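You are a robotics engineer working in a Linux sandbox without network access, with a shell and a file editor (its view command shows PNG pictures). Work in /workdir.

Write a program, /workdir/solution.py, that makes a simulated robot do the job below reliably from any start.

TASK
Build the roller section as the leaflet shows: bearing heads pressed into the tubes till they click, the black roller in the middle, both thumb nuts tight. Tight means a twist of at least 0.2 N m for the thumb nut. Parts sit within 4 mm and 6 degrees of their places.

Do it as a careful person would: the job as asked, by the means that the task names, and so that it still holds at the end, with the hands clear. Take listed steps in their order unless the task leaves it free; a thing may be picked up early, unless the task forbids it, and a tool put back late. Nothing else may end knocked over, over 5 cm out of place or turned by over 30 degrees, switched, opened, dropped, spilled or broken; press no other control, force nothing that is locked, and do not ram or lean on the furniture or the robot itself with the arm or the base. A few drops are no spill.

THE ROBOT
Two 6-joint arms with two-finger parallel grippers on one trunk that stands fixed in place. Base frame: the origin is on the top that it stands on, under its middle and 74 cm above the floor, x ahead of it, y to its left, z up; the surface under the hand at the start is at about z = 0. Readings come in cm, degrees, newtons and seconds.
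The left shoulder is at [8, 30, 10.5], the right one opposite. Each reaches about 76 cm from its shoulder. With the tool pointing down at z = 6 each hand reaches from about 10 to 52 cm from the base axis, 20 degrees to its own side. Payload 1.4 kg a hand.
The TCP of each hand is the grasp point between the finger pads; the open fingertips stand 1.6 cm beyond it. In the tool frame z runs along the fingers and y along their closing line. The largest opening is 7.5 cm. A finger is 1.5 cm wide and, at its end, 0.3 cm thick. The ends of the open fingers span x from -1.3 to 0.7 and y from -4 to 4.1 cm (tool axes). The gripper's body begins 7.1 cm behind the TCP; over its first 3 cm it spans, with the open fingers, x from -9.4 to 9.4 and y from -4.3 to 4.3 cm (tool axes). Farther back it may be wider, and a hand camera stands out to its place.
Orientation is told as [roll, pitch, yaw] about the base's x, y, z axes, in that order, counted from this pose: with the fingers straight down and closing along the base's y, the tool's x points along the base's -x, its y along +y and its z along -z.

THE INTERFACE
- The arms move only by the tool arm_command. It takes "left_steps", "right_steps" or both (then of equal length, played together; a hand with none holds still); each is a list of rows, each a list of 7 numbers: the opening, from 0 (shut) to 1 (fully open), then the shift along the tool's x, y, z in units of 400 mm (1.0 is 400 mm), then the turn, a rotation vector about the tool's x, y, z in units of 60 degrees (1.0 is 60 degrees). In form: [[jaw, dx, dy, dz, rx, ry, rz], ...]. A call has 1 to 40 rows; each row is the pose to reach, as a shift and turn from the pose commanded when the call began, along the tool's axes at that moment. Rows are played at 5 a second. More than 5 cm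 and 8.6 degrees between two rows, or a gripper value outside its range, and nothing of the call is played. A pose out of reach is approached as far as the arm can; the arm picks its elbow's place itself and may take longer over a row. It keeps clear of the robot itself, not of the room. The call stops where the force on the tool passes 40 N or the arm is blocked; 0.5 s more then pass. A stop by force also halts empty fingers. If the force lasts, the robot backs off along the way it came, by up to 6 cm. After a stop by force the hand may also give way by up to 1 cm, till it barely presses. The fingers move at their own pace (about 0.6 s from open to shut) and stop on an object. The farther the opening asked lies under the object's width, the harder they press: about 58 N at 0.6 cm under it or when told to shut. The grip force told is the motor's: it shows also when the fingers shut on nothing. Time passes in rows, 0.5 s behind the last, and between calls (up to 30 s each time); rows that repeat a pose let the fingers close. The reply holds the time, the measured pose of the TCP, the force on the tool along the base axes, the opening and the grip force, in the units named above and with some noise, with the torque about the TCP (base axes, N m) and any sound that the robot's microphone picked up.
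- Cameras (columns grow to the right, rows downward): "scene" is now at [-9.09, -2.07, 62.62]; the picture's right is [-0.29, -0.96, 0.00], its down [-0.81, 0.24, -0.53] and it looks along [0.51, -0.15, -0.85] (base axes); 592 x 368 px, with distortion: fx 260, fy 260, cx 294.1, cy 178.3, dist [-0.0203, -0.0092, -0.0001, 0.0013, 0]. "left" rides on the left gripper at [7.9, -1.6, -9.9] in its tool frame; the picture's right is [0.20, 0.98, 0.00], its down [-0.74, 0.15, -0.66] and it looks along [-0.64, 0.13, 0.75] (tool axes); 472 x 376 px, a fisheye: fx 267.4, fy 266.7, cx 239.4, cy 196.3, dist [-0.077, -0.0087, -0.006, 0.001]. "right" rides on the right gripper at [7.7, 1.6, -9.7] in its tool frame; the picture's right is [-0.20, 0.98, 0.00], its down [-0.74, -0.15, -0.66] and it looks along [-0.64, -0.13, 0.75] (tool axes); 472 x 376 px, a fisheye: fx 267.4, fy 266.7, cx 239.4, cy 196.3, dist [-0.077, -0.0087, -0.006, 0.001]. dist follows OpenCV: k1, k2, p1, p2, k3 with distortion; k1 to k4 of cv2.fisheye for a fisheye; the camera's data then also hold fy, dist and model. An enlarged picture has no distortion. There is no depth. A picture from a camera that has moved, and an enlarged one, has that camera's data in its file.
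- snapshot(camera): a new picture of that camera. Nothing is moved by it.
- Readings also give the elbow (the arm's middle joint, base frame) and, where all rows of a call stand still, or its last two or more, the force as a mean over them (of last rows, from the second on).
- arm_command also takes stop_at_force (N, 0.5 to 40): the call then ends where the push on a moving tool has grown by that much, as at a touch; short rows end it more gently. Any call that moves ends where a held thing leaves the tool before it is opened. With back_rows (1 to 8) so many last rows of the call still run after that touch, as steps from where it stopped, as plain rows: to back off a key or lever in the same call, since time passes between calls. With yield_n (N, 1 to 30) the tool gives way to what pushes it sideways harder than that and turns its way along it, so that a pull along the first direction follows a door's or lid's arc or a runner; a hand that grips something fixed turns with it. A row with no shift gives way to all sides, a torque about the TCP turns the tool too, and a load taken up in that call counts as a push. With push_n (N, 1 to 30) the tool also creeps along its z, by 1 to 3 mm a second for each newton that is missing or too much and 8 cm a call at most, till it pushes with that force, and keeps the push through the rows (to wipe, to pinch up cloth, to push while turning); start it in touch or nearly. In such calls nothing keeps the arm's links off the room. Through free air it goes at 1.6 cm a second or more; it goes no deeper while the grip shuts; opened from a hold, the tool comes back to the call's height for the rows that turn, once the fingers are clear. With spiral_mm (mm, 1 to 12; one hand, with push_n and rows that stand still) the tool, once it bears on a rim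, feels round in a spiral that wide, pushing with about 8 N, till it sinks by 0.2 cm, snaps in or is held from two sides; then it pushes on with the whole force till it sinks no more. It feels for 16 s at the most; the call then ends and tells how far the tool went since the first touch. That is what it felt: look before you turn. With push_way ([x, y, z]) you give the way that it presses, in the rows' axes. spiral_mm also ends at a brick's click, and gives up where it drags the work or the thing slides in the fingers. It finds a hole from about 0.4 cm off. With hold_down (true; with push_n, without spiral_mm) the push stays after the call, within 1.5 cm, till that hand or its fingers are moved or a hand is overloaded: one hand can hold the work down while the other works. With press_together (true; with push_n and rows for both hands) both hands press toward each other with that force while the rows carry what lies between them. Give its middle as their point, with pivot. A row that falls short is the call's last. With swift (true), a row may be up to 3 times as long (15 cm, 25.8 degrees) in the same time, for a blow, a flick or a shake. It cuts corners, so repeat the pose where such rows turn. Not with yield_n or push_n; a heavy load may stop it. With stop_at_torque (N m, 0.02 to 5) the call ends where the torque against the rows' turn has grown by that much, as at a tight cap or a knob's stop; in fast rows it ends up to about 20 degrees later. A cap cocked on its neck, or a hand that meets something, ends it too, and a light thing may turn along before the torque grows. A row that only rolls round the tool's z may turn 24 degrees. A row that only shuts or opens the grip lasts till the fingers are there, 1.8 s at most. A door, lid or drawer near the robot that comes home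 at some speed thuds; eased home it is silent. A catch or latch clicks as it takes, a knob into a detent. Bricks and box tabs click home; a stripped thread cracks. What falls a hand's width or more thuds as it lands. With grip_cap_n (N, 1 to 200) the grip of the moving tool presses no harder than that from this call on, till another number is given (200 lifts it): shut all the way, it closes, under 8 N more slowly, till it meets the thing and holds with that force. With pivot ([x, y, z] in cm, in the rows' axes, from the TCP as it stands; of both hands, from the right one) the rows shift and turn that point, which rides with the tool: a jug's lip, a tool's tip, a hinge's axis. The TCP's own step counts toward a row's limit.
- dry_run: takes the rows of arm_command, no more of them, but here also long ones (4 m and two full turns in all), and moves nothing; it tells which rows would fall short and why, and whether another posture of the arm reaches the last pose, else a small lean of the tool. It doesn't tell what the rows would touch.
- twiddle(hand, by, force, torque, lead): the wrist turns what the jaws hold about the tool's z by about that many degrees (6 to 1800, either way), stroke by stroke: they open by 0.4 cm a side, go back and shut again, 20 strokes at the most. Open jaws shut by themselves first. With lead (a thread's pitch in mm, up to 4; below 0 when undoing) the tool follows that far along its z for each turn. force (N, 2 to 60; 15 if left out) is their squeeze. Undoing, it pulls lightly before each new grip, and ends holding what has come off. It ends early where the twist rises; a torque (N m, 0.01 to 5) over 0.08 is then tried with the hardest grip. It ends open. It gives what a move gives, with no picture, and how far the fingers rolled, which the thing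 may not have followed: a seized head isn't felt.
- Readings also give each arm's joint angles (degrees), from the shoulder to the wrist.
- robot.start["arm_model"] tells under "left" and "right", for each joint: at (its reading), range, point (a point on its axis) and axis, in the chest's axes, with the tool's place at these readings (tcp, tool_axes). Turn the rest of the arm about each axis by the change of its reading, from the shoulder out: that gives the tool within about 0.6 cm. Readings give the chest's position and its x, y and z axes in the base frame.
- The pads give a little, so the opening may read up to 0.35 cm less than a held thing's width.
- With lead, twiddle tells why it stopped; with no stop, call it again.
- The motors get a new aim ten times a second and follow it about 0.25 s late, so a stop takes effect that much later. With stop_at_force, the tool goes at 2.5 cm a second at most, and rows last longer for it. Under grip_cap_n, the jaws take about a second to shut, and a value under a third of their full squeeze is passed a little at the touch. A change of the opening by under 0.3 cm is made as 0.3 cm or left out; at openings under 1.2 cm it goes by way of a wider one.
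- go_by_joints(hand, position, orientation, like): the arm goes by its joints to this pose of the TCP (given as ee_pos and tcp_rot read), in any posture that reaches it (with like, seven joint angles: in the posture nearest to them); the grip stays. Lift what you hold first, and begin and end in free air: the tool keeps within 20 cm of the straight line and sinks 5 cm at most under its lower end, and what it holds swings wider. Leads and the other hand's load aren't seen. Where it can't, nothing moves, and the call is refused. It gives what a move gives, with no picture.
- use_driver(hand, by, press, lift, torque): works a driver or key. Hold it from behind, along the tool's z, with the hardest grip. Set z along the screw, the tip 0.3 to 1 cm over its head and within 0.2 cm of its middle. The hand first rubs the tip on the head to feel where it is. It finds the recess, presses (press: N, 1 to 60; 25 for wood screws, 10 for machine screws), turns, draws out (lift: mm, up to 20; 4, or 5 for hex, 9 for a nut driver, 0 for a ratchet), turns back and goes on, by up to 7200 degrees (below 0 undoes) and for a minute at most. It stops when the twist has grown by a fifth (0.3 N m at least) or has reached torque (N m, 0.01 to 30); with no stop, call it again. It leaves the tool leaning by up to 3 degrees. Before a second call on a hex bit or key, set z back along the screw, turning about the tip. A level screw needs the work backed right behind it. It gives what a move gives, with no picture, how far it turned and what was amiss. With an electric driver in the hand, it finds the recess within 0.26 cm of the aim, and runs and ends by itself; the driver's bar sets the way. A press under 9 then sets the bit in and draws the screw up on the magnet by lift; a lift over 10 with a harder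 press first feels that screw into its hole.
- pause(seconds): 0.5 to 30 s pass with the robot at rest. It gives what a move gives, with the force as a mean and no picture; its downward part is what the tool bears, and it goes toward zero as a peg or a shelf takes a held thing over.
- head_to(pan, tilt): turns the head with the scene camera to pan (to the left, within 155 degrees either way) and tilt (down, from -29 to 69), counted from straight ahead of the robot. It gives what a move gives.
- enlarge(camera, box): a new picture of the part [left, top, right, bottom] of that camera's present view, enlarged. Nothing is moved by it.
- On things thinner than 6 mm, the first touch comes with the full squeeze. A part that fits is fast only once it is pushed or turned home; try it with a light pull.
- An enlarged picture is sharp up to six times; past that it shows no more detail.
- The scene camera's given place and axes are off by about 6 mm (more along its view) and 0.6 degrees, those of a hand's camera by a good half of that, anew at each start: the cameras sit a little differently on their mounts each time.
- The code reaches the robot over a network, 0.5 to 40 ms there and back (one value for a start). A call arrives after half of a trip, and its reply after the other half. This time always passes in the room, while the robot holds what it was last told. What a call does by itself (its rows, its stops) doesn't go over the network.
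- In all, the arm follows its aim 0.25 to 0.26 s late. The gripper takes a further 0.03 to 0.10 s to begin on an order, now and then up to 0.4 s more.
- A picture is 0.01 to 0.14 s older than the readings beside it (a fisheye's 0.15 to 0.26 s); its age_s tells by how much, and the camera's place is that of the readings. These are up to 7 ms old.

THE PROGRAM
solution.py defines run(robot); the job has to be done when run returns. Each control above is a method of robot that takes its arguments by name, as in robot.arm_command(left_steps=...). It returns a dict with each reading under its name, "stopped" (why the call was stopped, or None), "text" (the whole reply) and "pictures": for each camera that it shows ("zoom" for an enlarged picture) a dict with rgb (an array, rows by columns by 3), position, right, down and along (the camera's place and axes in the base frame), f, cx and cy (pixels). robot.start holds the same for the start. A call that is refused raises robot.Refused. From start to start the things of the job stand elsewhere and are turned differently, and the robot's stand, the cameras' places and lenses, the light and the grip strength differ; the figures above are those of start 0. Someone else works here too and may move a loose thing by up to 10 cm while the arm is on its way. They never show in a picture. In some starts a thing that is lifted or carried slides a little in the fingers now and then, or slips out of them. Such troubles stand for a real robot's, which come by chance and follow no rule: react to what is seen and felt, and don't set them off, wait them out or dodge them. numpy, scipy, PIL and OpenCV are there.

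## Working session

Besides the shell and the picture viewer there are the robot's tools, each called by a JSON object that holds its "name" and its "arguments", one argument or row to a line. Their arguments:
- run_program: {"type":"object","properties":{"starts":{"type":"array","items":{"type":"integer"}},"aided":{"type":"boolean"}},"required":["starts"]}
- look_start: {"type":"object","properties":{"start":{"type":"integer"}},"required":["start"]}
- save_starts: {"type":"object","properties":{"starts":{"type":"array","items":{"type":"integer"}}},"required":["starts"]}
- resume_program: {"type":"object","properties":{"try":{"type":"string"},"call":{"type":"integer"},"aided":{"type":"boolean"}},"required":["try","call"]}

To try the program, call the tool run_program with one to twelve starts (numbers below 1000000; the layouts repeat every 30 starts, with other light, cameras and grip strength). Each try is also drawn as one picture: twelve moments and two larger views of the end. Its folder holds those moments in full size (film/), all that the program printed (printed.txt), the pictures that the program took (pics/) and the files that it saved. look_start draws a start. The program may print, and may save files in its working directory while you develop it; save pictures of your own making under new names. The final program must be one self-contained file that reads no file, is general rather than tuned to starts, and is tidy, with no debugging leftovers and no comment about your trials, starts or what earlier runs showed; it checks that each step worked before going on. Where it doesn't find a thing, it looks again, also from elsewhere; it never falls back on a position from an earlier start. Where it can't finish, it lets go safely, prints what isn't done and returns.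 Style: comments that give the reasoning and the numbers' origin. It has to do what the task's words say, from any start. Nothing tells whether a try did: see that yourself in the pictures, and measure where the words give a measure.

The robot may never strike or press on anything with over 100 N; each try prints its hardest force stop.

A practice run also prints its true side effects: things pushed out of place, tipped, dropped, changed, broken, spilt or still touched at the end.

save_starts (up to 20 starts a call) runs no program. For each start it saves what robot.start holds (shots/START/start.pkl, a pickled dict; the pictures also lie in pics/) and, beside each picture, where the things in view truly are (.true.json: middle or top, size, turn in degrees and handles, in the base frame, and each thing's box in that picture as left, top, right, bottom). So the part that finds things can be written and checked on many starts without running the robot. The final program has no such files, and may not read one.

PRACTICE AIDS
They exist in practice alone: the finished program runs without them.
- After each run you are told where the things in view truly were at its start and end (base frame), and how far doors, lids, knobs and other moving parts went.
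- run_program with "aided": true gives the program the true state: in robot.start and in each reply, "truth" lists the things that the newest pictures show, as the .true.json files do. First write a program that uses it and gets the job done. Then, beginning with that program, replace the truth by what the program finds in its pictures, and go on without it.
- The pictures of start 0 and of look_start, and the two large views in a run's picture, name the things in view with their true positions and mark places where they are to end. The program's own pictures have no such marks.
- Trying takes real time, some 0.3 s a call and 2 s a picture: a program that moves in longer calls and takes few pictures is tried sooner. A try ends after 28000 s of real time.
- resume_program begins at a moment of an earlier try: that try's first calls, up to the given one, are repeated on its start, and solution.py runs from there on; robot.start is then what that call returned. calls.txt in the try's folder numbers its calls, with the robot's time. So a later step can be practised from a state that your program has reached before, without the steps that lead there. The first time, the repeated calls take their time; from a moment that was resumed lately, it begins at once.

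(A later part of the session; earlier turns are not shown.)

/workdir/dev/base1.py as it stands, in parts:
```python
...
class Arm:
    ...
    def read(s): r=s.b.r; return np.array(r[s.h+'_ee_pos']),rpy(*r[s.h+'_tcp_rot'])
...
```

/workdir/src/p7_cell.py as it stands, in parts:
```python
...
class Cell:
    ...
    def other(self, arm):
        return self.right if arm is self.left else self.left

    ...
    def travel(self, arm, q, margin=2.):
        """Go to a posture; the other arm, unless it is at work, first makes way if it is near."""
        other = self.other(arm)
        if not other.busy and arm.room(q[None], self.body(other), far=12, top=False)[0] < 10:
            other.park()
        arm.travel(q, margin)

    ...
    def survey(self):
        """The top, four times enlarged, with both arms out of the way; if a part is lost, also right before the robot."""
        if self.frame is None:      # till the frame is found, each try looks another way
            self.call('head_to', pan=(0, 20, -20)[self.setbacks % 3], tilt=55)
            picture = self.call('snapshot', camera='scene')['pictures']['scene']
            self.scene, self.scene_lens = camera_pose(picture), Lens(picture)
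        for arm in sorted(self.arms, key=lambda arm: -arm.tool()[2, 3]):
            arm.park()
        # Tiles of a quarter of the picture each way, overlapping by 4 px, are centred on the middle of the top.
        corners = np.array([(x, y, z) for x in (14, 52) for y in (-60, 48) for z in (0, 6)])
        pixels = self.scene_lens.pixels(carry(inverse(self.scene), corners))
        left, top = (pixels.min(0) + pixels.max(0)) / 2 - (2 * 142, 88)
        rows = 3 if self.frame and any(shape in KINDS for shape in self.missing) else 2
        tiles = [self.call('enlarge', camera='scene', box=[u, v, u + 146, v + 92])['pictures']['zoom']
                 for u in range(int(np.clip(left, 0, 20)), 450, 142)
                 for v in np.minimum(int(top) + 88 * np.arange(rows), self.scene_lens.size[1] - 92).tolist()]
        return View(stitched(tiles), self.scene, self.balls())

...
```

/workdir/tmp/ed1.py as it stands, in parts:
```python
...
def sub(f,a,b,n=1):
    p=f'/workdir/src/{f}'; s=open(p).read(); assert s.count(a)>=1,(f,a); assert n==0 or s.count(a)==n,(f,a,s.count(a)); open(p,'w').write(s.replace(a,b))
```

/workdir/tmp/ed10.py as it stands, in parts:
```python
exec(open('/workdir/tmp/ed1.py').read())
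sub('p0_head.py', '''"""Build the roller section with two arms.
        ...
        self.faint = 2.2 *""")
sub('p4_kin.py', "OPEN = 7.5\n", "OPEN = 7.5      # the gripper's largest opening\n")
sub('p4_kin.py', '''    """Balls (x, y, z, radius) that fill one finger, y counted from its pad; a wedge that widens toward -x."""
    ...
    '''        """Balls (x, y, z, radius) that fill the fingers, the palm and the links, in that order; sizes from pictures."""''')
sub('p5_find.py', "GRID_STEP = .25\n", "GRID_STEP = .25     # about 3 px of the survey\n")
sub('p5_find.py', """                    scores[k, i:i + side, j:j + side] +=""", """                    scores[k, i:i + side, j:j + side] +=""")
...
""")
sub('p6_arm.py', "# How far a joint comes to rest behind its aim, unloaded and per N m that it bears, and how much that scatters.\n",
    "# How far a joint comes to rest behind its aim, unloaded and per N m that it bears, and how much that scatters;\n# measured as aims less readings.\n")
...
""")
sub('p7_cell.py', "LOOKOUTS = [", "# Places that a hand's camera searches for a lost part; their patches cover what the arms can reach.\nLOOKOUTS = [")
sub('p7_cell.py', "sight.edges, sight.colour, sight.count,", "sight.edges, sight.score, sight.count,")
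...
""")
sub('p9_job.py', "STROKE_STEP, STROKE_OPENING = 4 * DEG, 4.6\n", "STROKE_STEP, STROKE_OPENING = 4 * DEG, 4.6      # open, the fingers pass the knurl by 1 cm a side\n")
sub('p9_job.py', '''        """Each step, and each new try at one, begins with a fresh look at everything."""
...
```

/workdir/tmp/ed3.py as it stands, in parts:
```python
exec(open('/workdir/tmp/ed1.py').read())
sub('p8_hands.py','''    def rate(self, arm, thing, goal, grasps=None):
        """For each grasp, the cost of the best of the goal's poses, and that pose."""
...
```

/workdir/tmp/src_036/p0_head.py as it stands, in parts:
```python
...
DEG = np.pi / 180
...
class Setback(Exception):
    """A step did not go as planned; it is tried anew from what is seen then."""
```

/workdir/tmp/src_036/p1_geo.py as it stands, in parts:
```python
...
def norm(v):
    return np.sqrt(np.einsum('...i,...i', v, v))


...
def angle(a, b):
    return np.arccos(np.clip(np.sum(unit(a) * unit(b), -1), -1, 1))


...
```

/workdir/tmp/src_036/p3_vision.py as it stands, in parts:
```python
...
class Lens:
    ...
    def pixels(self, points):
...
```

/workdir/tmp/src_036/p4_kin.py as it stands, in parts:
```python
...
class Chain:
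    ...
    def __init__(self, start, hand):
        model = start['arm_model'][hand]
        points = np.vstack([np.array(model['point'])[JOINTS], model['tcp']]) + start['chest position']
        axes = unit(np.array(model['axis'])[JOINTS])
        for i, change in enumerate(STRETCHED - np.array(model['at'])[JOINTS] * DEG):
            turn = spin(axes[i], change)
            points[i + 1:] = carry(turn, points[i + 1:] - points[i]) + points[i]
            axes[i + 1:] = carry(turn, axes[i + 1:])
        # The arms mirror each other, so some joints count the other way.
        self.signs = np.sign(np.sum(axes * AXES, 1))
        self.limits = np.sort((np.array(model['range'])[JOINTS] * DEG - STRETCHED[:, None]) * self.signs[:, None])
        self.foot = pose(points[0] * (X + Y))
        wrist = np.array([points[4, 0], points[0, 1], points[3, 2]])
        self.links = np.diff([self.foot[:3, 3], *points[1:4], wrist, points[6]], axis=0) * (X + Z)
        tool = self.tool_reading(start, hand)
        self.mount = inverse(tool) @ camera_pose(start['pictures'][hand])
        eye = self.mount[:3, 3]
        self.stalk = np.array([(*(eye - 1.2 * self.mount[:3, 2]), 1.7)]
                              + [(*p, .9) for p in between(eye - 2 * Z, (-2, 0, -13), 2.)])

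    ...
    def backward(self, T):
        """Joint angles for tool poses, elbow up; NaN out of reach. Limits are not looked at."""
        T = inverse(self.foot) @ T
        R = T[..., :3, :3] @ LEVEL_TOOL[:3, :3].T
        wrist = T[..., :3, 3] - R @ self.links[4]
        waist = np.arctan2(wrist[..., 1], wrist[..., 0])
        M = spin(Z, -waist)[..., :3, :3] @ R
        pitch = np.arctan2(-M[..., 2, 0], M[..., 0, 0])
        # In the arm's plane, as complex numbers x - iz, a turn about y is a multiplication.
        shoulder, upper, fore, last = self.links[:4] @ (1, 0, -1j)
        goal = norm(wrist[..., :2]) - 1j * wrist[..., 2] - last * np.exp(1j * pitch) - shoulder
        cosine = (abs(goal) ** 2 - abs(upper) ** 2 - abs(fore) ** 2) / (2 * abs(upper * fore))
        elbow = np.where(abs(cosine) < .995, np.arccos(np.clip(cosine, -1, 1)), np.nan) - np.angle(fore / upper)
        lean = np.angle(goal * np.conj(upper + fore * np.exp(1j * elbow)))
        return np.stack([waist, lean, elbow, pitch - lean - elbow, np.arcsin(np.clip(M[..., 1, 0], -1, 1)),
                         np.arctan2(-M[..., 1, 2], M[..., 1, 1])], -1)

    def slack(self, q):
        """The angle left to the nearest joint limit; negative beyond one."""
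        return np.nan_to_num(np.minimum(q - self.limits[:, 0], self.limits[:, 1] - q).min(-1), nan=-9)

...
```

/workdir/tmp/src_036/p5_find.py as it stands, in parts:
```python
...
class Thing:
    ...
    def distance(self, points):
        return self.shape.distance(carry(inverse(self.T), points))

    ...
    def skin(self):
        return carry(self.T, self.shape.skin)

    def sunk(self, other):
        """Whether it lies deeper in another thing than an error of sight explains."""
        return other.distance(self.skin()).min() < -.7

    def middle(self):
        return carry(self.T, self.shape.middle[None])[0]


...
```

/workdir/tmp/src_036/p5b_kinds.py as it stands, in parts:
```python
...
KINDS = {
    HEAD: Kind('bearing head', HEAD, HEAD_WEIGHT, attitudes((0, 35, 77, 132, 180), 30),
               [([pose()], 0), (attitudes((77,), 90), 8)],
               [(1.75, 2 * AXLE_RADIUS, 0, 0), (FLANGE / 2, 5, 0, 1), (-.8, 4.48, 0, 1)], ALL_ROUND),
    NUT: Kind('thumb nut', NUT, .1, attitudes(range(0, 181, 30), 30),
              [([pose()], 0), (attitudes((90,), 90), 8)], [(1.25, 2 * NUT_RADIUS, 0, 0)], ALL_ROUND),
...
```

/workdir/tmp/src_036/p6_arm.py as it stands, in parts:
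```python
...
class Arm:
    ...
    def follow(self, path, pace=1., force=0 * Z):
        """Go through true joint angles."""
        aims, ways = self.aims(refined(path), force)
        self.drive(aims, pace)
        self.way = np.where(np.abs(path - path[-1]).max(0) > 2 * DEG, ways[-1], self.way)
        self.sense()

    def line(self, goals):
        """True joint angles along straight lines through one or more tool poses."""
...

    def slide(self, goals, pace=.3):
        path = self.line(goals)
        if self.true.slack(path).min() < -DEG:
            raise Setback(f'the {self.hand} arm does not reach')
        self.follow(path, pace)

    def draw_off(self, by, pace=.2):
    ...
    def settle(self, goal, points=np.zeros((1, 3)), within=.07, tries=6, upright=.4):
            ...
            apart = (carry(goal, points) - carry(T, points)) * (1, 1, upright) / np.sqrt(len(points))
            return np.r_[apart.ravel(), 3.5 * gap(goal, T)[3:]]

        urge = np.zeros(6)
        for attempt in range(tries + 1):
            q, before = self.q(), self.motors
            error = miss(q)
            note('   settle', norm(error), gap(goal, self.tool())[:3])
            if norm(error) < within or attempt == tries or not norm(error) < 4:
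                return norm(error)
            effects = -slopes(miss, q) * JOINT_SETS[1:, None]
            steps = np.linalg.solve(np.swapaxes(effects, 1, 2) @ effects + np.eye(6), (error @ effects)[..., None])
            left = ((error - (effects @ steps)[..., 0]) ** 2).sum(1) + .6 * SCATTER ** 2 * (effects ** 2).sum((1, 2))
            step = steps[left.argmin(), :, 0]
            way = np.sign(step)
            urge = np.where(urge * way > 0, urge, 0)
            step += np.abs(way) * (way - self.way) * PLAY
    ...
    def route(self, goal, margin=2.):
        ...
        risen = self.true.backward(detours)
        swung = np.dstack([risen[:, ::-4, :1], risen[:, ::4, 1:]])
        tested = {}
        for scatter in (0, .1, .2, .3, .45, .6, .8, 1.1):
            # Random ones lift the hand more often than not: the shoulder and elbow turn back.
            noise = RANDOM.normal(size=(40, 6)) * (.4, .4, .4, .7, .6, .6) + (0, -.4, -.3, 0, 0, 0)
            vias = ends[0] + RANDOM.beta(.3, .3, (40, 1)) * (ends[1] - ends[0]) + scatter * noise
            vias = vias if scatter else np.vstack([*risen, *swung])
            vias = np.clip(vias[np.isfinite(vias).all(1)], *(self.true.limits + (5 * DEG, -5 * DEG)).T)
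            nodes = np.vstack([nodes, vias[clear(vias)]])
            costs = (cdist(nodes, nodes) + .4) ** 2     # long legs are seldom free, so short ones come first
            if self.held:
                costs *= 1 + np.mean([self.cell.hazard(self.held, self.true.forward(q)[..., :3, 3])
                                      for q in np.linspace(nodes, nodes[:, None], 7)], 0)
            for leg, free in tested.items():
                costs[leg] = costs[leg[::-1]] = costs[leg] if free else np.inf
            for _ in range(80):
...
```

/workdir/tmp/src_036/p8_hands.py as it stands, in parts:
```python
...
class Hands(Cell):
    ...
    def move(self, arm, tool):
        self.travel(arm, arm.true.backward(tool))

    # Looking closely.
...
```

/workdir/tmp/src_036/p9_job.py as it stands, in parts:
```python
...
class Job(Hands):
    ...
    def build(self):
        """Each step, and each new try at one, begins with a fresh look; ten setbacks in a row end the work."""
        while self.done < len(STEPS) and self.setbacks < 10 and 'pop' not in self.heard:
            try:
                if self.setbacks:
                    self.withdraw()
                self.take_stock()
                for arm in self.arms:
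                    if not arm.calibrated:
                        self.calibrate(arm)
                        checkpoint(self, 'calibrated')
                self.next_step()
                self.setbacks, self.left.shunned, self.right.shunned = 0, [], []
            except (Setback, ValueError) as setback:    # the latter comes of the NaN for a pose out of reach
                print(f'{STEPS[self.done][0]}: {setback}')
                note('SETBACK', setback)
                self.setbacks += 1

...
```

```bash
cd /workdir; cat > tmp/ed11.py <<'E'
exec(open('/workdir/tmp/ed1.py').read())
# kinematics without NaN
sub('p4_kin.py','''        self.links = np.diff([self.foot[:3, 3], *points[1:4], wrist, points[6]], axis=0) * (X + Z)
''','''        self.links = np.diff([self.foot[:3, 3], *points[1:4], wrist, points[6]], axis=0) * (X + Z)
        # The elbow is kept from straightening; there a pose no longer tells the joints' angles.
        self.limits[2, 0] = 10 * DEG - angle(*self.links[1:3])
''')
sub('p4_kin.py','"""Joint angles for tool poses, elbow up; NaN out of reach. Limits are not looked at."""','"""Joint angles for tool poses, elbow up. Out of reach the elbow is straight, and so beyond its limit."""')
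sub('p4_kin.py','np.where(abs(cosine) < .995, np.arccos(np.clip(cosine, -1, 1)), np.nan) - np.angle','np.arccos(np.clip(cosine, -1, 1)) - np.angle')
sub('p4_kin.py','np.nan_to_num(np.minimum(q - self.limits[:, 0], self.limits[:, 1] - q).min(-1), nan=-9)','np.minimum(q - self.limits[:, 0], self.limits[:, 1] - q).min(-1)')
sub('p6_arm.py','vias[np.isfinite(vias).all(1)]','vias')
sub('p6_arm.py','or not norm(error) < 4:','or norm(error) > 4:')
sub('p8_hands.py','''        self.travel(arm, arm.true.backward(tool))
''','''        self.travel(arm, arm.reachable(arm.true.backward(tool)))
''')
sub('p6_arm.py','''    def slide(self, goals, pace=.3):
        path = self.line(goals)
        if self.true.slack(path).min() < -DEG:
            raise Setback(f'the {self.hand} arm does not reach')
        self.follow(path, pace)
''','''    def reachable(self, q):
        if self.true.slack(q).min() < -DEG:
            raise Setback(f'the {self.hand} arm does not reach')
        return q

    def slide(self, goals, pace=.3):
        self.follow(self.reachable(self.line(goals)), pace)
''')
sub('p9_job.py','''except (Setback, ValueError) as setback:    # the latter comes of the NaN for a pose out of reach''','''except (Setback, ValueError) as setback:    # the latter comes of a fit that degenerates''')
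# survey
sub('p7_cell.py','''"""The top, four times enlarged, with both arms out of the way; if a part is lost, also right before the robot."""''','''"""The top from the arms' feet to the leaflet, four times enlarged, with both arms out of the way."""''')
sub('p7_cell.py','''        left, top = (pixels.min(0) + pixels.max(0)) / 2 - (2 * 142, 88)
        rows = 3 if self.frame and any(shape in KINDS for shape in self.missing) else 2
''','''        left, top = (pixels.min(0) + pixels.max(0)) / 2 - (2 * 142, 1.5 * 88)
''')
sub('p7_cell.py','''                 for u in range(int(np.clip(left, 0, 20)), 450, 142)
                 for v in np.minimum(int(top) + 88 * np.arange(rows), self.scene_lens.size[1] - 92).tolist()]
''','''                 for u in range(int(np.clip(left, 0, 20)), 450, 142)
                 for v in (int(np.clip(top, 0, 100)) + 88 * row for row in range(3))]
''')
sub('p5_find.py','return other.distance(self.skin()).min() < -.7','return other.distance(np.vstack([self.skin(), self.middle()])).min() < -.7')
E
python tmp/ed11.py; cat > dev/x13.py <<'E'
def run(robot):
    c=Job(robot); c.survey()
E
./mk.sh dev/x13.py
```

```text
2456 solution.py
```

{"name": "run_program", "arguments": {
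  "starts": [141,143,149,120,122,126,132,133,134,137,138,140]
}}

```text
start 141: the program ran to its end; ended at 11 s after 18 calls; force stops 0; side effects: none; picture: runs/039_start141/film.png
truly, at the start (base frame, cm): roller frame middle [39.5, -7.0, 4.4], turned -96.0 degrees; steel roller tube middle [46.6, 13.1, 3.7], turned -3.0 degrees; rubber roller tube middle [30.7, 13.8, 3.7], turned -3.0 degrees; steel roller tube middle [38.7, 13.4, 3.7], turned -3.0 degrees; side guide middle [37.7, -40.5, 2.4], turned -91.0 degrees; side guide middle [37.6, -46.0, 2.4], turned -91.0 degrees; bearing head middle [46.4, -23.9, 3.1], turned -174.0 degrees; bearing head middle [45.8, -33.4, 3.1], turned 89.0 degrees; bearing head middle [39.0, -22.7, 3.1], turned 34.0 degrees; bearing head middle [37.8, -33.3, 3.1], turned 89.0 degrees; bearing head middle [26.5, -26.4, 3.1], turned -172.0 degrees; bearing head middle [27.1, -35.5, 3.1], turned -88.0 degrees; thumb nut middle [36.1, 32.5, 2.1], turned 145.0 degrees; thumb nut middle [37.5, 25.9, 2.1], turned -87.0 degrees; bearing board middle [37.2, -35.3, 0.6], turned -91.0 degrees; tube board middle [38.6, 19.0, 1.8], turned -93.0 degrees
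truly, at the end (base frame, cm): roller frame middle [39.5, -7.0, 4.4], turned -96.0 degrees; steel roller tube middle [46.6, 13.1, 3.7], turned -3.0 degrees; rubber roller tube middle [30.7, 13.8, 3.7], turned -3.0 degrees; steel roller tube middle [38.7, 13.4, 3.7], turned -3.0 degrees; side guide middle [37.7, -40.5, 2.4], turned -91.0 degrees; side guide middle [37.6, -46.0, 2.4], turned -91.0 degrees; bearing head middle [46.4, -23.9, 3.1], turned -174.0 degrees; bearing head middle [45.8, -33.4, 3.1], turned 89.0 degrees; bearing head middle [39.0, -22.7, 3.1], turned 34.0 degrees; bearing head middle [37.8, -33.3, 3.1], turned 89.0 degrees; bearing head middle [26.5, -26.4, 3.1], turned -172.0 degrees; bearing head middle [27.1, -35.5, 3.1], turned -88.0 degrees; thumb nut middle [36.1, 32.5, 2.1], turned 145.0 degrees; thumb nut middle [37.5, 25.9, 2.1], turned -87.0 degrees

start 143: the program ran to its end; ended at 11 s after 18 calls; force stops 0; side effects: none; picture: runs/039_start143/film.png
truly, at the start (base frame, cm): roller frame middle [27.2, -6.4, 4.4], turned -98.0 degrees; steel roller tube middle [35.8, 14.0, 3.7], turned 0.0 degrees; rubber roller tube middle [19.8, 14.0, 3.7], turned 0.0 degrees; steel roller tube middle [27.8, 14.0, 3.7], turned 0.0 degrees; side guide middle [28.0, -40.7, 2.4], turned -90.0 degrees; side guide middle [23.6, -48.1, 2.4], turned -70.0 degrees; bearing head middle [36.0, -25.7, 3.1], turned 90.0 degrees; bearing head middle [36.0, -33.5, 3.1], turned 90.0 degrees; bearing head middle [22.5, -24.0, 3.1], turned -78.0 degrees; bearing head middle [28.0, -33.5, 3.1], turned 90.0 degrees; bearing head middle [13.3, -23.0, 2.7], turned 67.0 degrees; thumb nut middle [27.3, 27.3, 2.1], turned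 -178.0 degrees; thumb nut middle [36.0, 23.6, 2.1], turned -57.0 degrees; bearing board middle [27.5, -35.5, 0.6], turned -90.0 degrees; tube board middle [27.5, 19.5, 1.8], turned -90.0 degrees; blue t-shirt middle [47.2, 47.6, 4.6], its own corners (two of the hem, then the upper outer ends) [[37.3, 51.9, 0.2], [40.5, 50.0, 0.1], [37.5, 43.6, 3.1], [37.5, 45.1, 0.4]], the middle of its top edge [53.0, 45.4, 7.9], 13% lying open
truly, at the end (base frame, cm): roller frame middle [27.2, -6.4, 4.4], turned -98.0 degrees; steel roller tube middle [35.8, 14.0, 3.7], turned 0.0 degrees; rubber roller tube middle [19.8, 14.0, 3.7], turned 0.0 degrees; steel roller tube middle [27.8, 14.0, 3.7], turned 0.0 degrees; side guide middle [28.0, -40.7, 2.4], turned -90.0 degrees; side guide middle [23.6, -48.1, 2.4], turned -70.0 degrees; bearing head middle [36.0, -25.7, 3.1], turned 90.0 degrees; bearing head middle [36.0, -33.5, 3.1], turned 90.0 degrees; bearing head middle [22.5, -24.0, 3.1], turned -78.0 degrees; bearing head middle [28.0, -33.5, 3.1], turned 90.0 degrees; bearing head middle [13.3, -23.0, 2.7], turned 67.0 degrees; bearing head middle [15.7, -34.5, 3.1], turned 179.0 degrees; thumb nut middle [27.3, 27.3, 2.1], turned -178.0 degrees; thumb nut middle [36.0, 23.6, 2.1], turned -57.0 degrees; orange wiper middle [25.2, 45.7, 1.9], its own corners [[15.3, 43.6, 2.6], [16.5, 51.3, 0.1], [35.1, 55.6, 0.1], [22.3, 41.2, 1.0]], 28% lying open; bearing board middle [27.5, -35.5, 0.6], turned -90.0 degrees

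start 149: the program ran to its end; ended at 11 s after 18 calls; force stops 0; side effects: none; picture: runs/039_start149/film.png
truly, at the start (base frame, cm): roller frame middle [27.6, -6.7, 4.4], turned -89.0 degrees; steel roller tube middle [36.3, 13.7, 3.7], turned -3.0 degrees; rubber roller tube middle [20.4, 14.5, 3.7], turned -3.0 degrees; steel roller tube middle [28.3, 14.1, 3.7], turned -3.0 degrees; side guide middle [26.5, -40.0, 2.4], turned -93.0 degrees; side guide middle [36.0, -46.0, 2.4], turned -91.0 degrees; bearing head middle [36.7, -24.7, 3.1], turned -98.0 degrees; bearing head middle [38.4, -33.1, 3.1], turned -79.0 degrees; bearing head middle [27.3, -25.0, 3.1], turned 87.0 degrees; bearing head middle [26.9, -32.8, 3.1], turned 87.0 degrees; bearing head middle [15.9, -23.3, 3.1], turned -33.0 degrees; bearing head middle [18.9, -32.4, 3.1], turned 87.0 degrees; thumb nut middle [24.8, 34.8, 0.9], turned -168.0 degrees; thumb nut middle [21.6, 25.0, 2.1], turned 87.0 degrees; tube board middle [28.3, 19.6, 1.8], turned -93.0 degrees; bearing board middle [26.3, -34.7, 0.6], turned -93.0 degrees
truly, at the end (base frame, cm): roller frame middle [27.6, -6.7, 4.4], turned -89.0 degrees; steel roller tube middle [36.3, 13.7, 3.7], turned -3.0 degrees; rubber roller tube middle [20.4, 14.5, 3.7], turned -3.0 degrees; steel roller tube middle [28.3, 14.1, 3.7], turned -3.0 degrees; side guide middle [26.5, -40.0, 2.4], turned -93.0 degrees; side guide middle [36.0, -46.0, 2.4], turned -91.0 degrees; bearing head middle [36.7, -24.7, 3.1], turned -98.0 degrees; bearing head middle [38.4, -33.1, 3.1], turned -79.0 degrees; bearing head middle [27.3, -25.0, 3.1], turned 87.0 degrees; bearing head middle [26.9, -32.8, 3.1], turned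 87.0 degrees; bearing head middle [15.9, -23.3, 3.1], turned -33.0 degrees; bearing head middle [18.9, -32.4, 3.1], turned 87.0 degrees; thumb nut middle [24.8, 34.8, 0.9], turned -168.0 degrees; thumb nut middle [21.6, 25.0, 2.1], turned 87.0 degrees; orange wiper middle [25.2, 45.7, 1.9], its own corners [[15.3, 43.6, 2.6], [16.5, 51.3, 0.1], [35.1, 55.6, 0.1], [22.3, 41.2, 1.0]], 28% lying open; bearing board middle [26.3, -34.7, 0.6], turned -93.0 degrees

start 120: the program ran to its end; ended at 11 s after 18 calls; force stops 0; side effects: none; picture: runs/039_start120/film.png
truly, at the start (base frame, cm): roller frame middle [39.2, -6.9, 4.4], turned -92.0 degrees; steel roller tube middle [45.9, 14.6, 3.7], turned 2.0 degrees; rubber roller tube middle [29.9, 14.0, 3.7], turned 2.0 degrees; steel roller tube middle [37.9, 14.3, 3.7], turned 2.0 degrees; side guide middle [29.4, -40.9, 2.4], turned 98.0 degrees; side guide middle [37.9, -50.7, 2.1], turned 113.0 degrees; bearing head middle [48.0, -22.8, 3.1], turned -136.0 degrees; bearing head middle [48.1, -34.1, 3.1], turned -168.0 degrees; bearing head middle [39.2, -24.6, 3.1], turned -107.0 degrees; bearing head middle [38.0, -33.5, 3.1], turned 90.0 degrees; bearing head middle [30.0, -25.7, 3.1], turned 90.0 degrees; bearing head middle [30.0, -33.5, 3.1], turned 90.0 degrees; thumb nut middle [28.9, 34.0, 1.2], turned -170.0 degrees; thumb nut middle [30.1, 24.5, 2.1], turned 92.0 degrees; bearing board middle [37.5, -35.5, 0.6], turned -90.0 degrees; tube board middle [37.3, 19.8, 1.8], turned -88.0 degrees
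truly, at the end (base frame, cm): roller frame middle [39.2, -6.9, 4.4], turned -92.0 degrees; steel roller tube middle [45.9, 14.6, 3.7], turned 2.0 degrees; rubber roller tube middle [29.9, 14.0, 3.7], turned 2.0 degrees; steel roller tube middle [37.9, 14.3, 3.7], turned 2.0 degrees; side guide middle [29.4, -40.9, 2.4], turned 98.0 degrees; side guide middle [37.9, -50.7, 2.1], turned 113.0 degrees; bearing head middle [48.0, -22.8, 3.1], turned -136.0 degrees; bearing head middle [48.1, -34.1, 3.1], turned -168.0 degrees; bearing head middle [39.2, -24.6, 3.1], turned -107.0 degrees; bearing head middle [38.0, -33.5, 3.1], turned 90.0 degrees; bearing head middle [30.0, -25.7, 3.1], turned 90.0 degrees; bearing head middle [30.0, -33.5, 3.1], turned 90.0 degrees; thumb nut middle [28.9, 34.0, 1.2], turned -170.0 degrees; thumb nut middle [30.1, 24.5, 2.1], turned 92.0 degrees

start 122: the program ran to its end; ended at 12 s after 18 calls; force stops 0; side effects: none; picture: runs/039_start122/film.png
truly, at the start (base frame, cm): roller frame middle [38.6, -9.0, 4.4], turned -90.0 degrees; steel roller tube middle [45.7, 14.3, 3.7], turned -2.0 degrees; rubber roller tube middle [29.7, 15.0, 3.7], turned -2.0 degrees; steel roller tube middle [37.7, 14.7, 3.7], turned -2.0 degrees; side guide middle [48.5, -40.6, 2.4], turned -90.0 degrees; side guide middle [23.3, -36.8, 1.2], turned 0.0 degrees; bearing head middle [48.4, -22.9, 3.1], turned 91.0 degrees; bearing head middle [45.5, -30.4, 3.1], turned -96.0 degrees; bearing head middle [38.0, -25.7, 3.1], turned 90.0 degrees; bearing head middle [38.0, -33.5, 3.1], turned 90.0 degrees; bearing head middle [30.0, -25.7, 3.1], turned 90.0 degrees; bearing head middle [29.6, -38.9, 3.1], turned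 -141.0 degrees; thumb nut middle [40.6, 37.9, 0.9], turned 106.0 degrees; thumb nut middle [33.1, 25.3, 2.1], turned 84.0 degrees; bearing board middle [37.5, -35.5, 0.6], turned -90.0 degrees; tube board middle [37.6, 20.2, 1.8], turned -92.0 degrees
truly, at the end (base frame, cm): roller frame middle [38.6, -9.0, 4.4], turned -90.0 degrees; steel roller tube middle [45.7, 14.3, 3.7], turned -2.0 degrees; rubber roller tube middle [29.7, 15.0, 3.7], turned -2.0 degrees; steel roller tube middle [37.7, 14.7, 3.7], turned -2.0 degrees; side guide middle [48.5, -40.6, 2.4], turned -90.0 degrees; side guide middle [23.3, -36.8, 1.2], turned 0.0 degrees; bearing head middle [48.4, -22.9, 3.1], turned 91.0 degrees; bearing head middle [45.5, -30.4, 3.1], turned -96.0 degrees; bearing head middle [38.0, -25.7, 3.1], turned 90.0 degrees; bearing head middle [38.0, -33.5, 3.1], turned 90.0 degrees; bearing head middle [30.0, -25.7, 3.1], turned 90.0 degrees; bearing head middle [29.6, -38.9, 3.1], turned -141.0 degrees; thumb nut middle [40.6, 37.9, 0.9], turned 106.0 degrees; thumb nut middle [33.1, 25.3, 2.1], turned 84.0 degrees; orange wiper middle [35.2, 45.7, 1.9], its own corners [[25.3, 43.6, 2.6], [26.5, 51.3, 0.1], [45.1, 55.6, 0.1], [32.3, 41.2, 1.0]], 28% lying open

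start 126: the program ran to its end; ended at 12 s after 18 calls; force stops 0; side effects: none; picture: runs/039_start126/film.png
truly, at the start (base frame, cm): roller frame middle [28.5, -6.9, 4.4], turned -81.0 degrees; steel roller tube middle [40.8, 14.0, 3.7], turned 0.0 degrees; rubber roller tube middle [24.8, 14.0, 3.7], turned 0.0 degrees; steel roller tube middle [32.8, 14.0, 3.7], turned 0.0 degrees; side guide middle [33.0, -40.7, 2.4], turned -90.0 degrees; side guide middle [35.4, -52.1, 1.2], turned -90.0 degrees; bearing head middle [44.0, -26.9, 3.1], turned 3.0 degrees; bearing head middle [40.1, -35.2, 3.1], turned -111.0 degrees; bearing head middle [33.0, -25.7, 3.1], turned 90.0 degrees; bearing head middle [33.0, -33.5, 3.1], turned 90.0 degrees; bearing head middle [19.8, -23.2, 3.1], turned 176.0 degrees; bearing head middle [25.0, -33.5, 3.1], turned 90.0 degrees; thumb nut middle [27.9, 32.7, 2.1], turned -146.0 degrees; thumb nut middle [28.4, 26.5, 2.1], turned 66.0 degrees; bearing board middle [32.5, -35.5, 0.6], turned -90.0 degrees; tube board middle [32.5, 19.5, 1.8], turned -90.0 degrees
truly, at the end (base frame, cm): roller frame middle [28.5, -6.9, 4.4], turned -81.0 degrees; steel roller tube middle [40.8, 14.0, 3.7], turned 0.0 degrees; rubber roller tube middle [24.8, 14.0, 3.7], turned 0.0 degrees; steel roller tube middle [32.8, 14.0, 3.7], turned 0.0 degrees; side guide middle [33.0, -40.7, 2.4], turned -90.0 degrees; side guide middle [35.4, -52.1, 1.2], turned -90.0 degrees; bearing head middle [44.0, -26.9, 3.1], turned 3.0 degrees; bearing head middle [40.1, -35.2, 3.1], turned -111.0 degrees; bearing head middle [33.0, -25.7, 3.1], turned 90.0 degrees; bearing head middle [33.0, -33.5, 3.1], turned 90.0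 degrees; bearing head middle [19.8, -23.2, 3.1], turned 176.0 degrees; bearing head middle [25.0, -33.5, 3.1], turned 90.0 degrees; thumb nut middle [27.9, 32.7, 2.1], turned -146.0 degrees; thumb nut middle [28.4, 26.5, 2.1], turned 66.0 degrees; orange wiper middle [30.2, 45.7, 1.9], its own corners [[20.3, 43.6, 2.6], [21.5, 51.3, 0.1], [40.1, 55.6, 0.1], [27.3, 41.2, 1.0]], 28% lying open

start 132: the program ran to its end; ended at 12 s after 18 calls; force stops 0; side effects: none; picture: runs/039_start132/film.png
truly, at the start (base frame, cm): roller frame middle [39.7, 1.3, 4.4], turned -88.0 degrees; steel roller tube middle [45.8, 24.8, 3.7], turned 1.0 degrees; rubber roller tube middle [29.8, 24.6, 3.7], turned 1.0 degrees; steel roller tube middle [37.8, 24.7, 3.7], turned 1.0 degrees; side guide middle [37.2, -29.9, 2.4], turned -89.0 degrees; side guide middle [32.2, -37.1, 2.4], turned 100.0 degrees; bearing head middle [45.0, -14.8, 3.1], turned 91.0 degrees; bearing head middle [45.8, -23.1, 3.1], turned -21.0 degrees; bearing head middle [37.0, -14.9, 3.1], turned 91.0 degrees; bearing head middle [37.4, -24.0, 3.1], turned 77.0 degrees; bearing head middle [29.0, -15.1, 3.1], turned 91.0 degrees; bearing head middle [29.1, -22.9, 3.1], turned 91.0 degrees; thumb nut middle [35.7, 39.9, 2.1], turned 29.0 degrees; thumb nut middle [48.3, 34.1, 2.1], turned 90.0 degrees; tube board middle [37.4, 30.2, 1.8], turned -89.0 degrees; bearing board middle [36.6, -24.7, 0.6], turned -89.0 degrees
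truly, at the end (base frame, cm): roller frame middle [39.7, 1.3, 4.4], turned -88.0 degrees; steel roller tube middle [45.8, 24.8, 3.7], turned 1.0 degrees; rubber roller tube middle [29.8, 24.6, 3.7], turned 1.0 degrees; steel roller tube middle [37.8, 24.7, 3.7], turned 1.0 degrees; side guide middle [37.2, -29.9, 2.4], turned -89.0 degrees; side guide middle [32.2, -37.1, 2.4], turned 100.0 degrees; bearing head middle [45.0, -14.8, 3.1], turned 91.0 degrees; bearing head middle [45.8, -23.1, 3.1], turned -21.0 degrees; bearing head middle [37.0, -14.9, 3.1], turned 91.0 degrees; bearing head middle [37.4, -24.0, 3.1], turned 77.0 degrees; bearing head middle [29.0, -15.1, 3.1], turned 91.0 degrees; bearing head middle [29.1, -22.9, 3.1], turned 91.0 degrees; thumb nut middle [35.7, 39.9, 2.1], turned 29.0 degrees; thumb nut middle [48.3, 34.1, 2.1], turned 90.0 degrees; orange wiper middle [35.2, 55.7, 1.9], its own corners [[25.3, 53.6, 2.6], [26.5, 61.3, 0.1], [45.1, 65.6, 0.1], [32.3, 51.2, 1.0]], 28% lying open

start 133: the program ran to its end; ended at 11 s after 18 calls; force stops 0; side effects: none; picture: runs/039_start133/film.png
truly, at the start (base frame, cm): roller frame middle [37.2, -6.7, 4.4], turned -1.0 degrees; steel roller tube middle [40.5, 16.0, 3.7], turned 1.0 degrees; rubber roller tube middle [24.5, 15.6, 3.7], turned 1.0 degrees; steel roller tube middle [32.5, 15.8, 3.7], turned 1.0 degrees; side guide middle [32.0, -41.0, 2.4], turned -87.0 degrees; side guide middle [39.5, -47.4, 2.4], turned 95.0 degrees; bearing head middle [39.1, -25.6, 3.1], turned 93.0 degrees; bearing head middle [39.6, -33.3, 3.1], turned 93.0 degrees; bearing head middle [31.1, -26.0, 3.1], turned 93.0 degrees; bearing head middle [31.6, -33.8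, 3.1], turned 93.0 degrees; bearing head middle [22.0, -25.2, 3.1], turned -42.0 degrees; bearing head middle [23.6, -34.3, 3.1], turned 93.0 degrees; thumb nut middle [27.9, 31.6, 2.1], turned -12.0 degrees; thumb nut middle [24.9, 26.1, 2.1], turned 91.0 degrees; tube board middle [32.1, 21.3, 1.8], turned -89.0 degrees; bearing board middle [31.2, -35.8, 0.6], turned -87.0 degrees
truly, at the end (base frame, cm): roller frame middle [37.2, -6.7, 4.4], turned -1.0 degrees; steel roller tube middle [40.5, 16.0, 3.7], turned 1.0 degrees; rubber roller tube middle [24.5, 15.6, 3.7], turned 1.0 degrees; steel roller tube middle [32.5, 15.8, 3.7], turned 1.0 degrees; side guide middle [32.0, -41.0, 2.4], turned -87.0 degrees; side guide middle [39.5, -47.4, 2.4], turned 95.0 degrees; bearing head middle [39.1, -25.6, 3.1], turned 93.0 degrees; bearing head middle [39.6, -33.3, 3.1], turned 93.0 degrees; bearing head middle [31.1, -26.0, 3.1], turned 93.0 degrees; bearing head middle [31.6, -33.8, 3.1], turned 93.0 degrees; bearing head middle [22.0, -25.2, 3.1], turned -42.0 degrees; bearing head middle [23.6, -34.3, 3.1], turned 93.0 degrees; thumb nut middle [27.9, 31.6, 2.1], turned -12.0 degrees; thumb nut middle [24.9, 26.1, 2.1], turned 91.0 degrees; orange wiper middle [30.2, 45.7, 1.9], its own corners [[20.3, 43.6, 2.6], [21.5, 51.3, 0.1], [40.1, 55.6, 0.1], [27.3, 41.2, 1.0]], 28% lying open

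start 134: the program ran to its end; ended at 11 s after 18 calls; force stops 0; side effects: none; picture: runs/039_start134/film.png
truly, at the start (base frame, cm): roller frame middle [25.7, -12.8, 4.4], turned 174.0 degrees; steel roller tube middle [46.0, 10.2, 3.7], turned 3.0 degrees; rubber roller tube middle [30.1, 9.4, 3.7], turned 3.0 degrees; steel roller tube middle [38.0, 9.8, 3.7], turned 3.0 degrees; side guide middle [38.0, -45.7, 2.4], turned -90.0 degrees; side guide middle [34.7, -55.8, 2.1], turned -68.0 degrees; bearing head middle [48.2, -30.9, 3.1], turned -180.0 degrees; bearing head middle [46.0, -38.5, 3.1], turned 90.0 degrees; bearing head middle [38.0, -30.7, 3.1], turned 90.0 degrees; bearing head middle [38.0, -38.5, 3.1], turned 90.0 degrees; bearing head middle [26.4, -30.0, 3.1], turned 138.0 degrees; bearing head middle [30.0, -38.5, 3.1], turned 90.0 degrees; thumb nut middle [23.0, 22.9, 1.3], turned 101.0 degrees; thumb nut middle [36.5, 21.0, 2.1], turned 7.0 degrees; orange wiper middle [35.2, 40.7, 1.9], its own corners [[25.3, 38.6, 2.6], [26.5, 46.3, 0.1], [45.1, 50.6, 0.1], [32.3, 36.2, 1.0]], 28% lying open; tube board middle [37.4, 15.3, 1.8], turned -87.0 degrees
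truly, at the end (base frame, cm): roller frame middle [25.7, -12.8, 4.4], turned 174.0 degrees; steel roller tube middle [46.0, 10.2, 3.7], turned 3.0 degrees; rubber roller tube middle [30.1, 9.4, 3.7], turned 3.0 degrees; steel roller tube middle [38.0, 9.8, 3.7], turned 3.0 degrees; side guide middle [38.0, -45.7, 2.4], turned -90.0 degrees; side guide middle [34.7, -55.8, 2.1], turned -68.0 degrees; bearing head middle [48.2, -30.9, 3.1], turned -180.0 degrees; bearing head middle [46.0, -38.5, 3.1], turned 90.0 degrees; bearing head middle [38.0, -30.7, 3.1], turned 90.0 degrees; bearing head middle [38.0, -38.5, 3.1], turned 90.0 degrees; bearing head middle [26.4, -30.0, 3.1], turned 138.0 degrees; bearing head middle [30.0, -38.5, 3.1], turned 90.0 degrees; thumb nut middle [23.0, 22.9, 1.3], turned 101.0 degrees; thumb nut middle [36.5, 21.0, 2.1], turned 7.0 degrees

start 137: the program ran to its end; ended at 12 s after 18 calls; force stops 0; side effects: none; picture: runs/039_start137/film.png
truly, at the start (base frame, cm): roller frame middle [37.4, 8.6, 4.4], turned -93.0 degrees; steel roller tube middle [45.8, 29.0, 3.7], turned 0.0 degrees; rubber roller tube middle [29.8, 29.0, 3.7], turned 0.0 degrees; steel roller tube middle [37.8, 29.0, 3.7], turned 0.0 degrees; side guide middle [28.3, -25.6, 2.4], turned 93.0 degrees; side guide middle [35.2, -36.9, 0.9], turned 179.0 degrees; bearing head middle [48.7, -8.2, 3.1], turned -105.0 degrees; bearing head middle [45.6, -19.1, 3.1], turned 88.0 degrees; bearing head middle [37.8, -11.1, 3.1], turned 88.0 degrees; bearing head middle [37.6, -18.9, 3.1], turned 88.0 degrees; bearing head middle [29.8, -10.9, 3.1], turned 88.0 degrees; bearing head middle [29.6, -18.7, 3.1], turned 88.0 degrees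; thumb nut middle [22.8, 46.4, 1.1], turned 109.0 degrees; thumb nut middle [30.5, 39.5, 2.1], turned 90.0 degrees; tube board middle [37.5, 34.5, 1.8], turned -90.0 degrees; bearing board middle [37.0, -20.9, 0.6], turned -92.0 degrees
truly, at the end (base frame, cm): roller frame middle [37.4, 8.6, 4.4], turned -93.0 degrees; steel roller tube middle [45.8, 29.0, 3.7], turned 0.0 degrees; rubber roller tube middle [29.8, 29.0, 3.7], turned 0.0 degrees; steel roller tube middle [37.8, 29.0, 3.7], turned 0.0 degrees; side guide middle [28.3, -25.6, 2.4], turned 93.0 degrees; side guide middle [35.2, -36.9, 0.9], turned 179.0 degrees; bearing head middle [48.7, -8.2, 3.1], turned -105.0 degrees; bearing head middle [45.6, -19.1, 3.1], turned 88.0 degrees; bearing head middle [37.8, -11.1, 3.1], turned 88.0 degrees; bearing head middle [37.6, -18.9, 3.1], turned 88.0 degrees; bearing head middle [29.8, -10.9, 3.1], turned 88.0 degrees; bearing head middle [29.6, -18.7, 3.1], turned 88.0 degrees; thumb nut middle [22.8, 46.4, 1.1], turned 109.0 degrees; thumb nut middle [30.5, 39.5, 2.1], turned 90.0 degrees; orange wiper middle [35.2, 60.7, 1.9], its own corners [[25.3, 58.6, 2.6], [26.5, 66.3, 0.1], [45.1, 70.6, 0.1], [32.3, 56.2, 1.0]], 28% lying open

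start 138: the program ran to its end; ended at 12 s after 18 calls; force stops 0; side effects: none; picture: runs/039_start138/film.png
truly, at the start (base frame, cm): roller frame middle [25.9, 1.4, 4.4], turned 91.0 degrees; steel roller tube middle [45.8, 24.0, 3.7], turned 0.0 degrees; rubber roller tube middle [29.8, 24.0, 3.7], turned 0.0 degrees; steel roller tube middle [37.8, 24.0, 3.7], turned 0.0 degrees; side guide middle [41.1, -31.3, 2.4], turned -88.0 degrees; side guide middle [38.0, -36.2, 2.4], turned -90.0 degrees; bearing head middle [46.0, -15.7, 3.1], turned 90.0 degrees; bearing head middle [46.0, -23.5, 3.1], turned 90.0 degrees; bearing head middle [38.0, -15.7, 3.1], turned 90.0 degrees; bearing head middle [38.0, -23.5, 3.1], turned 90.0 degrees; bearing head middle [23.3, -14.3, 2.7], turned 13.0 degrees; bearing head middle [30.0, -23.5, 3.1], turned 90.0 degrees; thumb nut middle [23.4, 41.2, 1.1], turned 175.0 degrees; thumb nut middle [30.5, 34.5, 2.1], turned 90.0 degrees; tube board middle [37.5, 29.5, 1.8], turned -90.0 degrees; bearing board middle [37.5, -25.5, 0.6], turned -90.0 degrees
truly, at the end (base frame, cm): roller frame middle [25.9, 1.4, 4.4], turned 91.0 degrees; steel roller tube middle [45.8, 24.0, 3.7], turned 0.0 degrees; rubber roller tube middle [29.8, 24.0, 3.7], turned 0.0 degrees; steel roller tube middle [37.8, 24.0, 3.7], turned 0.0 degrees; side guide middle [41.1, -31.3, 2.4], turned -88.0 degrees; side guide middle [38.0, -36.2, 2.4], turned -90.0 degrees; bearing head middle [46.0, -15.7, 3.1], turned 90.0 degrees; bearing head middle [46.0, -23.5, 3.1], turned 90.0 degrees; bearing head middle [38.0, -15.7, 3.1], turned 90.0 degrees; bearing head middle [38.0, -23.5, 3.1], turned 90.0 degrees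; bearing head middle [23.3, -14.3, 2.7], turned 13.0 degrees; bearing head middle [30.0, -23.5, 3.1], turned 90.0 degrees; thumb nut middle [23.4, 41.2, 1.1], turned 175.0 degrees; thumb nut middle [30.5, 34.5, 2.1], turned 90.0 degrees; orange wiper middle [35.2, 55.7, 1.9], its own corners [[25.3, 53.6, 2.6], [26.5, 61.3, 0.1], [45.1, 65.6, 0.1], [32.3, 51.2, 1.0]], 28% lying open

start 140: the program ran to its end; ended at 12 s after 18 calls; force stops 0; side effects: none; picture: runs/039_start140/film.png
truly, at the start (base frame, cm): roller frame middle [39.1, 3.7, 4.4], turned -86.0 degrees; steel roller tube middle [45.8, 24.0, 3.7], turned 0.0 degrees; rubber roller tube middle [29.8, 24.0, 3.7], turned 0.0 degrees; steel roller tube middle [37.8, 24.0, 3.7], turned 0.0 degrees; side guide middle [38.0, -30.7, 2.4], turned -90.0 degrees; side guide middle [38.0, -36.2, 2.4], turned -90.0 degrees; bearing head middle [46.0, -15.7, 3.1], turned 90.0 degrees; bearing head middle [45.6, -22.3, 3.1], turned 178.0 degrees; bearing head middle [38.0, -12.7, 3.1], turned -63.0 degrees; bearing head middle [38.0, -23.5, 3.1], turned 90.0 degrees; bearing head middle [29.7, -12.5, 3.1], turned -148.0 degrees; bearing head middle [24.7, -24.1, 3.1], turned 95.0 degrees; thumb nut middle [22.9, 38.5, 1.1], turned -161.0 degrees; thumb nut middle [36.8, 36.1, 2.1], turned 51.0 degrees; tube board middle [37.5, 29.5, 1.8], turned -90.0 degrees; bearing board middle [37.5, -25.5, 0.6], turned -90.0 degrees
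truly, at the end (base frame, cm): roller frame middle [39.1, 3.7, 4.4], turned -86.0 degrees; steel roller tube middle [45.8, 24.0, 3.7], turned 0.0 degrees; rubber roller tube middle [29.8, 24.0, 3.7], turned 0.0 degrees; steel roller tube middle [37.8, 24.0, 3.7], turned 0.0 degrees; side guide middle [38.0, -30.7, 2.4], turned -90.0 degrees; side guide middle [38.0, -36.2, 2.4], turned -90.0 degrees; bearing head middle [46.0, -15.7, 3.1], turned 90.0 degrees; bearing head middle [45.6, -22.3, 3.1], turned 178.0 degrees; bearing head middle [38.0, -12.7, 3.1], turned -63.0 degrees; bearing head middle [38.0, -23.5, 3.1], turned 90.0 degrees; bearing head middle [29.7, -12.5, 3.1], turned -148.0 degrees; bearing head middle [24.7, -24.1, 3.1], turned 95.0 degrees; thumb nut middle [22.9, 38.5, 1.1], turned -161.0 degrees; thumb nut middle [36.8, 36.1, 2.1], turned 51.0 degrees; orange wiper middle [35.2, 55.7, 1.9], its own corners [[25.3, 53.6, 2.6], [26.5, 61.3, 0.1], [45.1, 65.6, 0.1], [32.3, 51.2, 1.0]], 28% lying open
```

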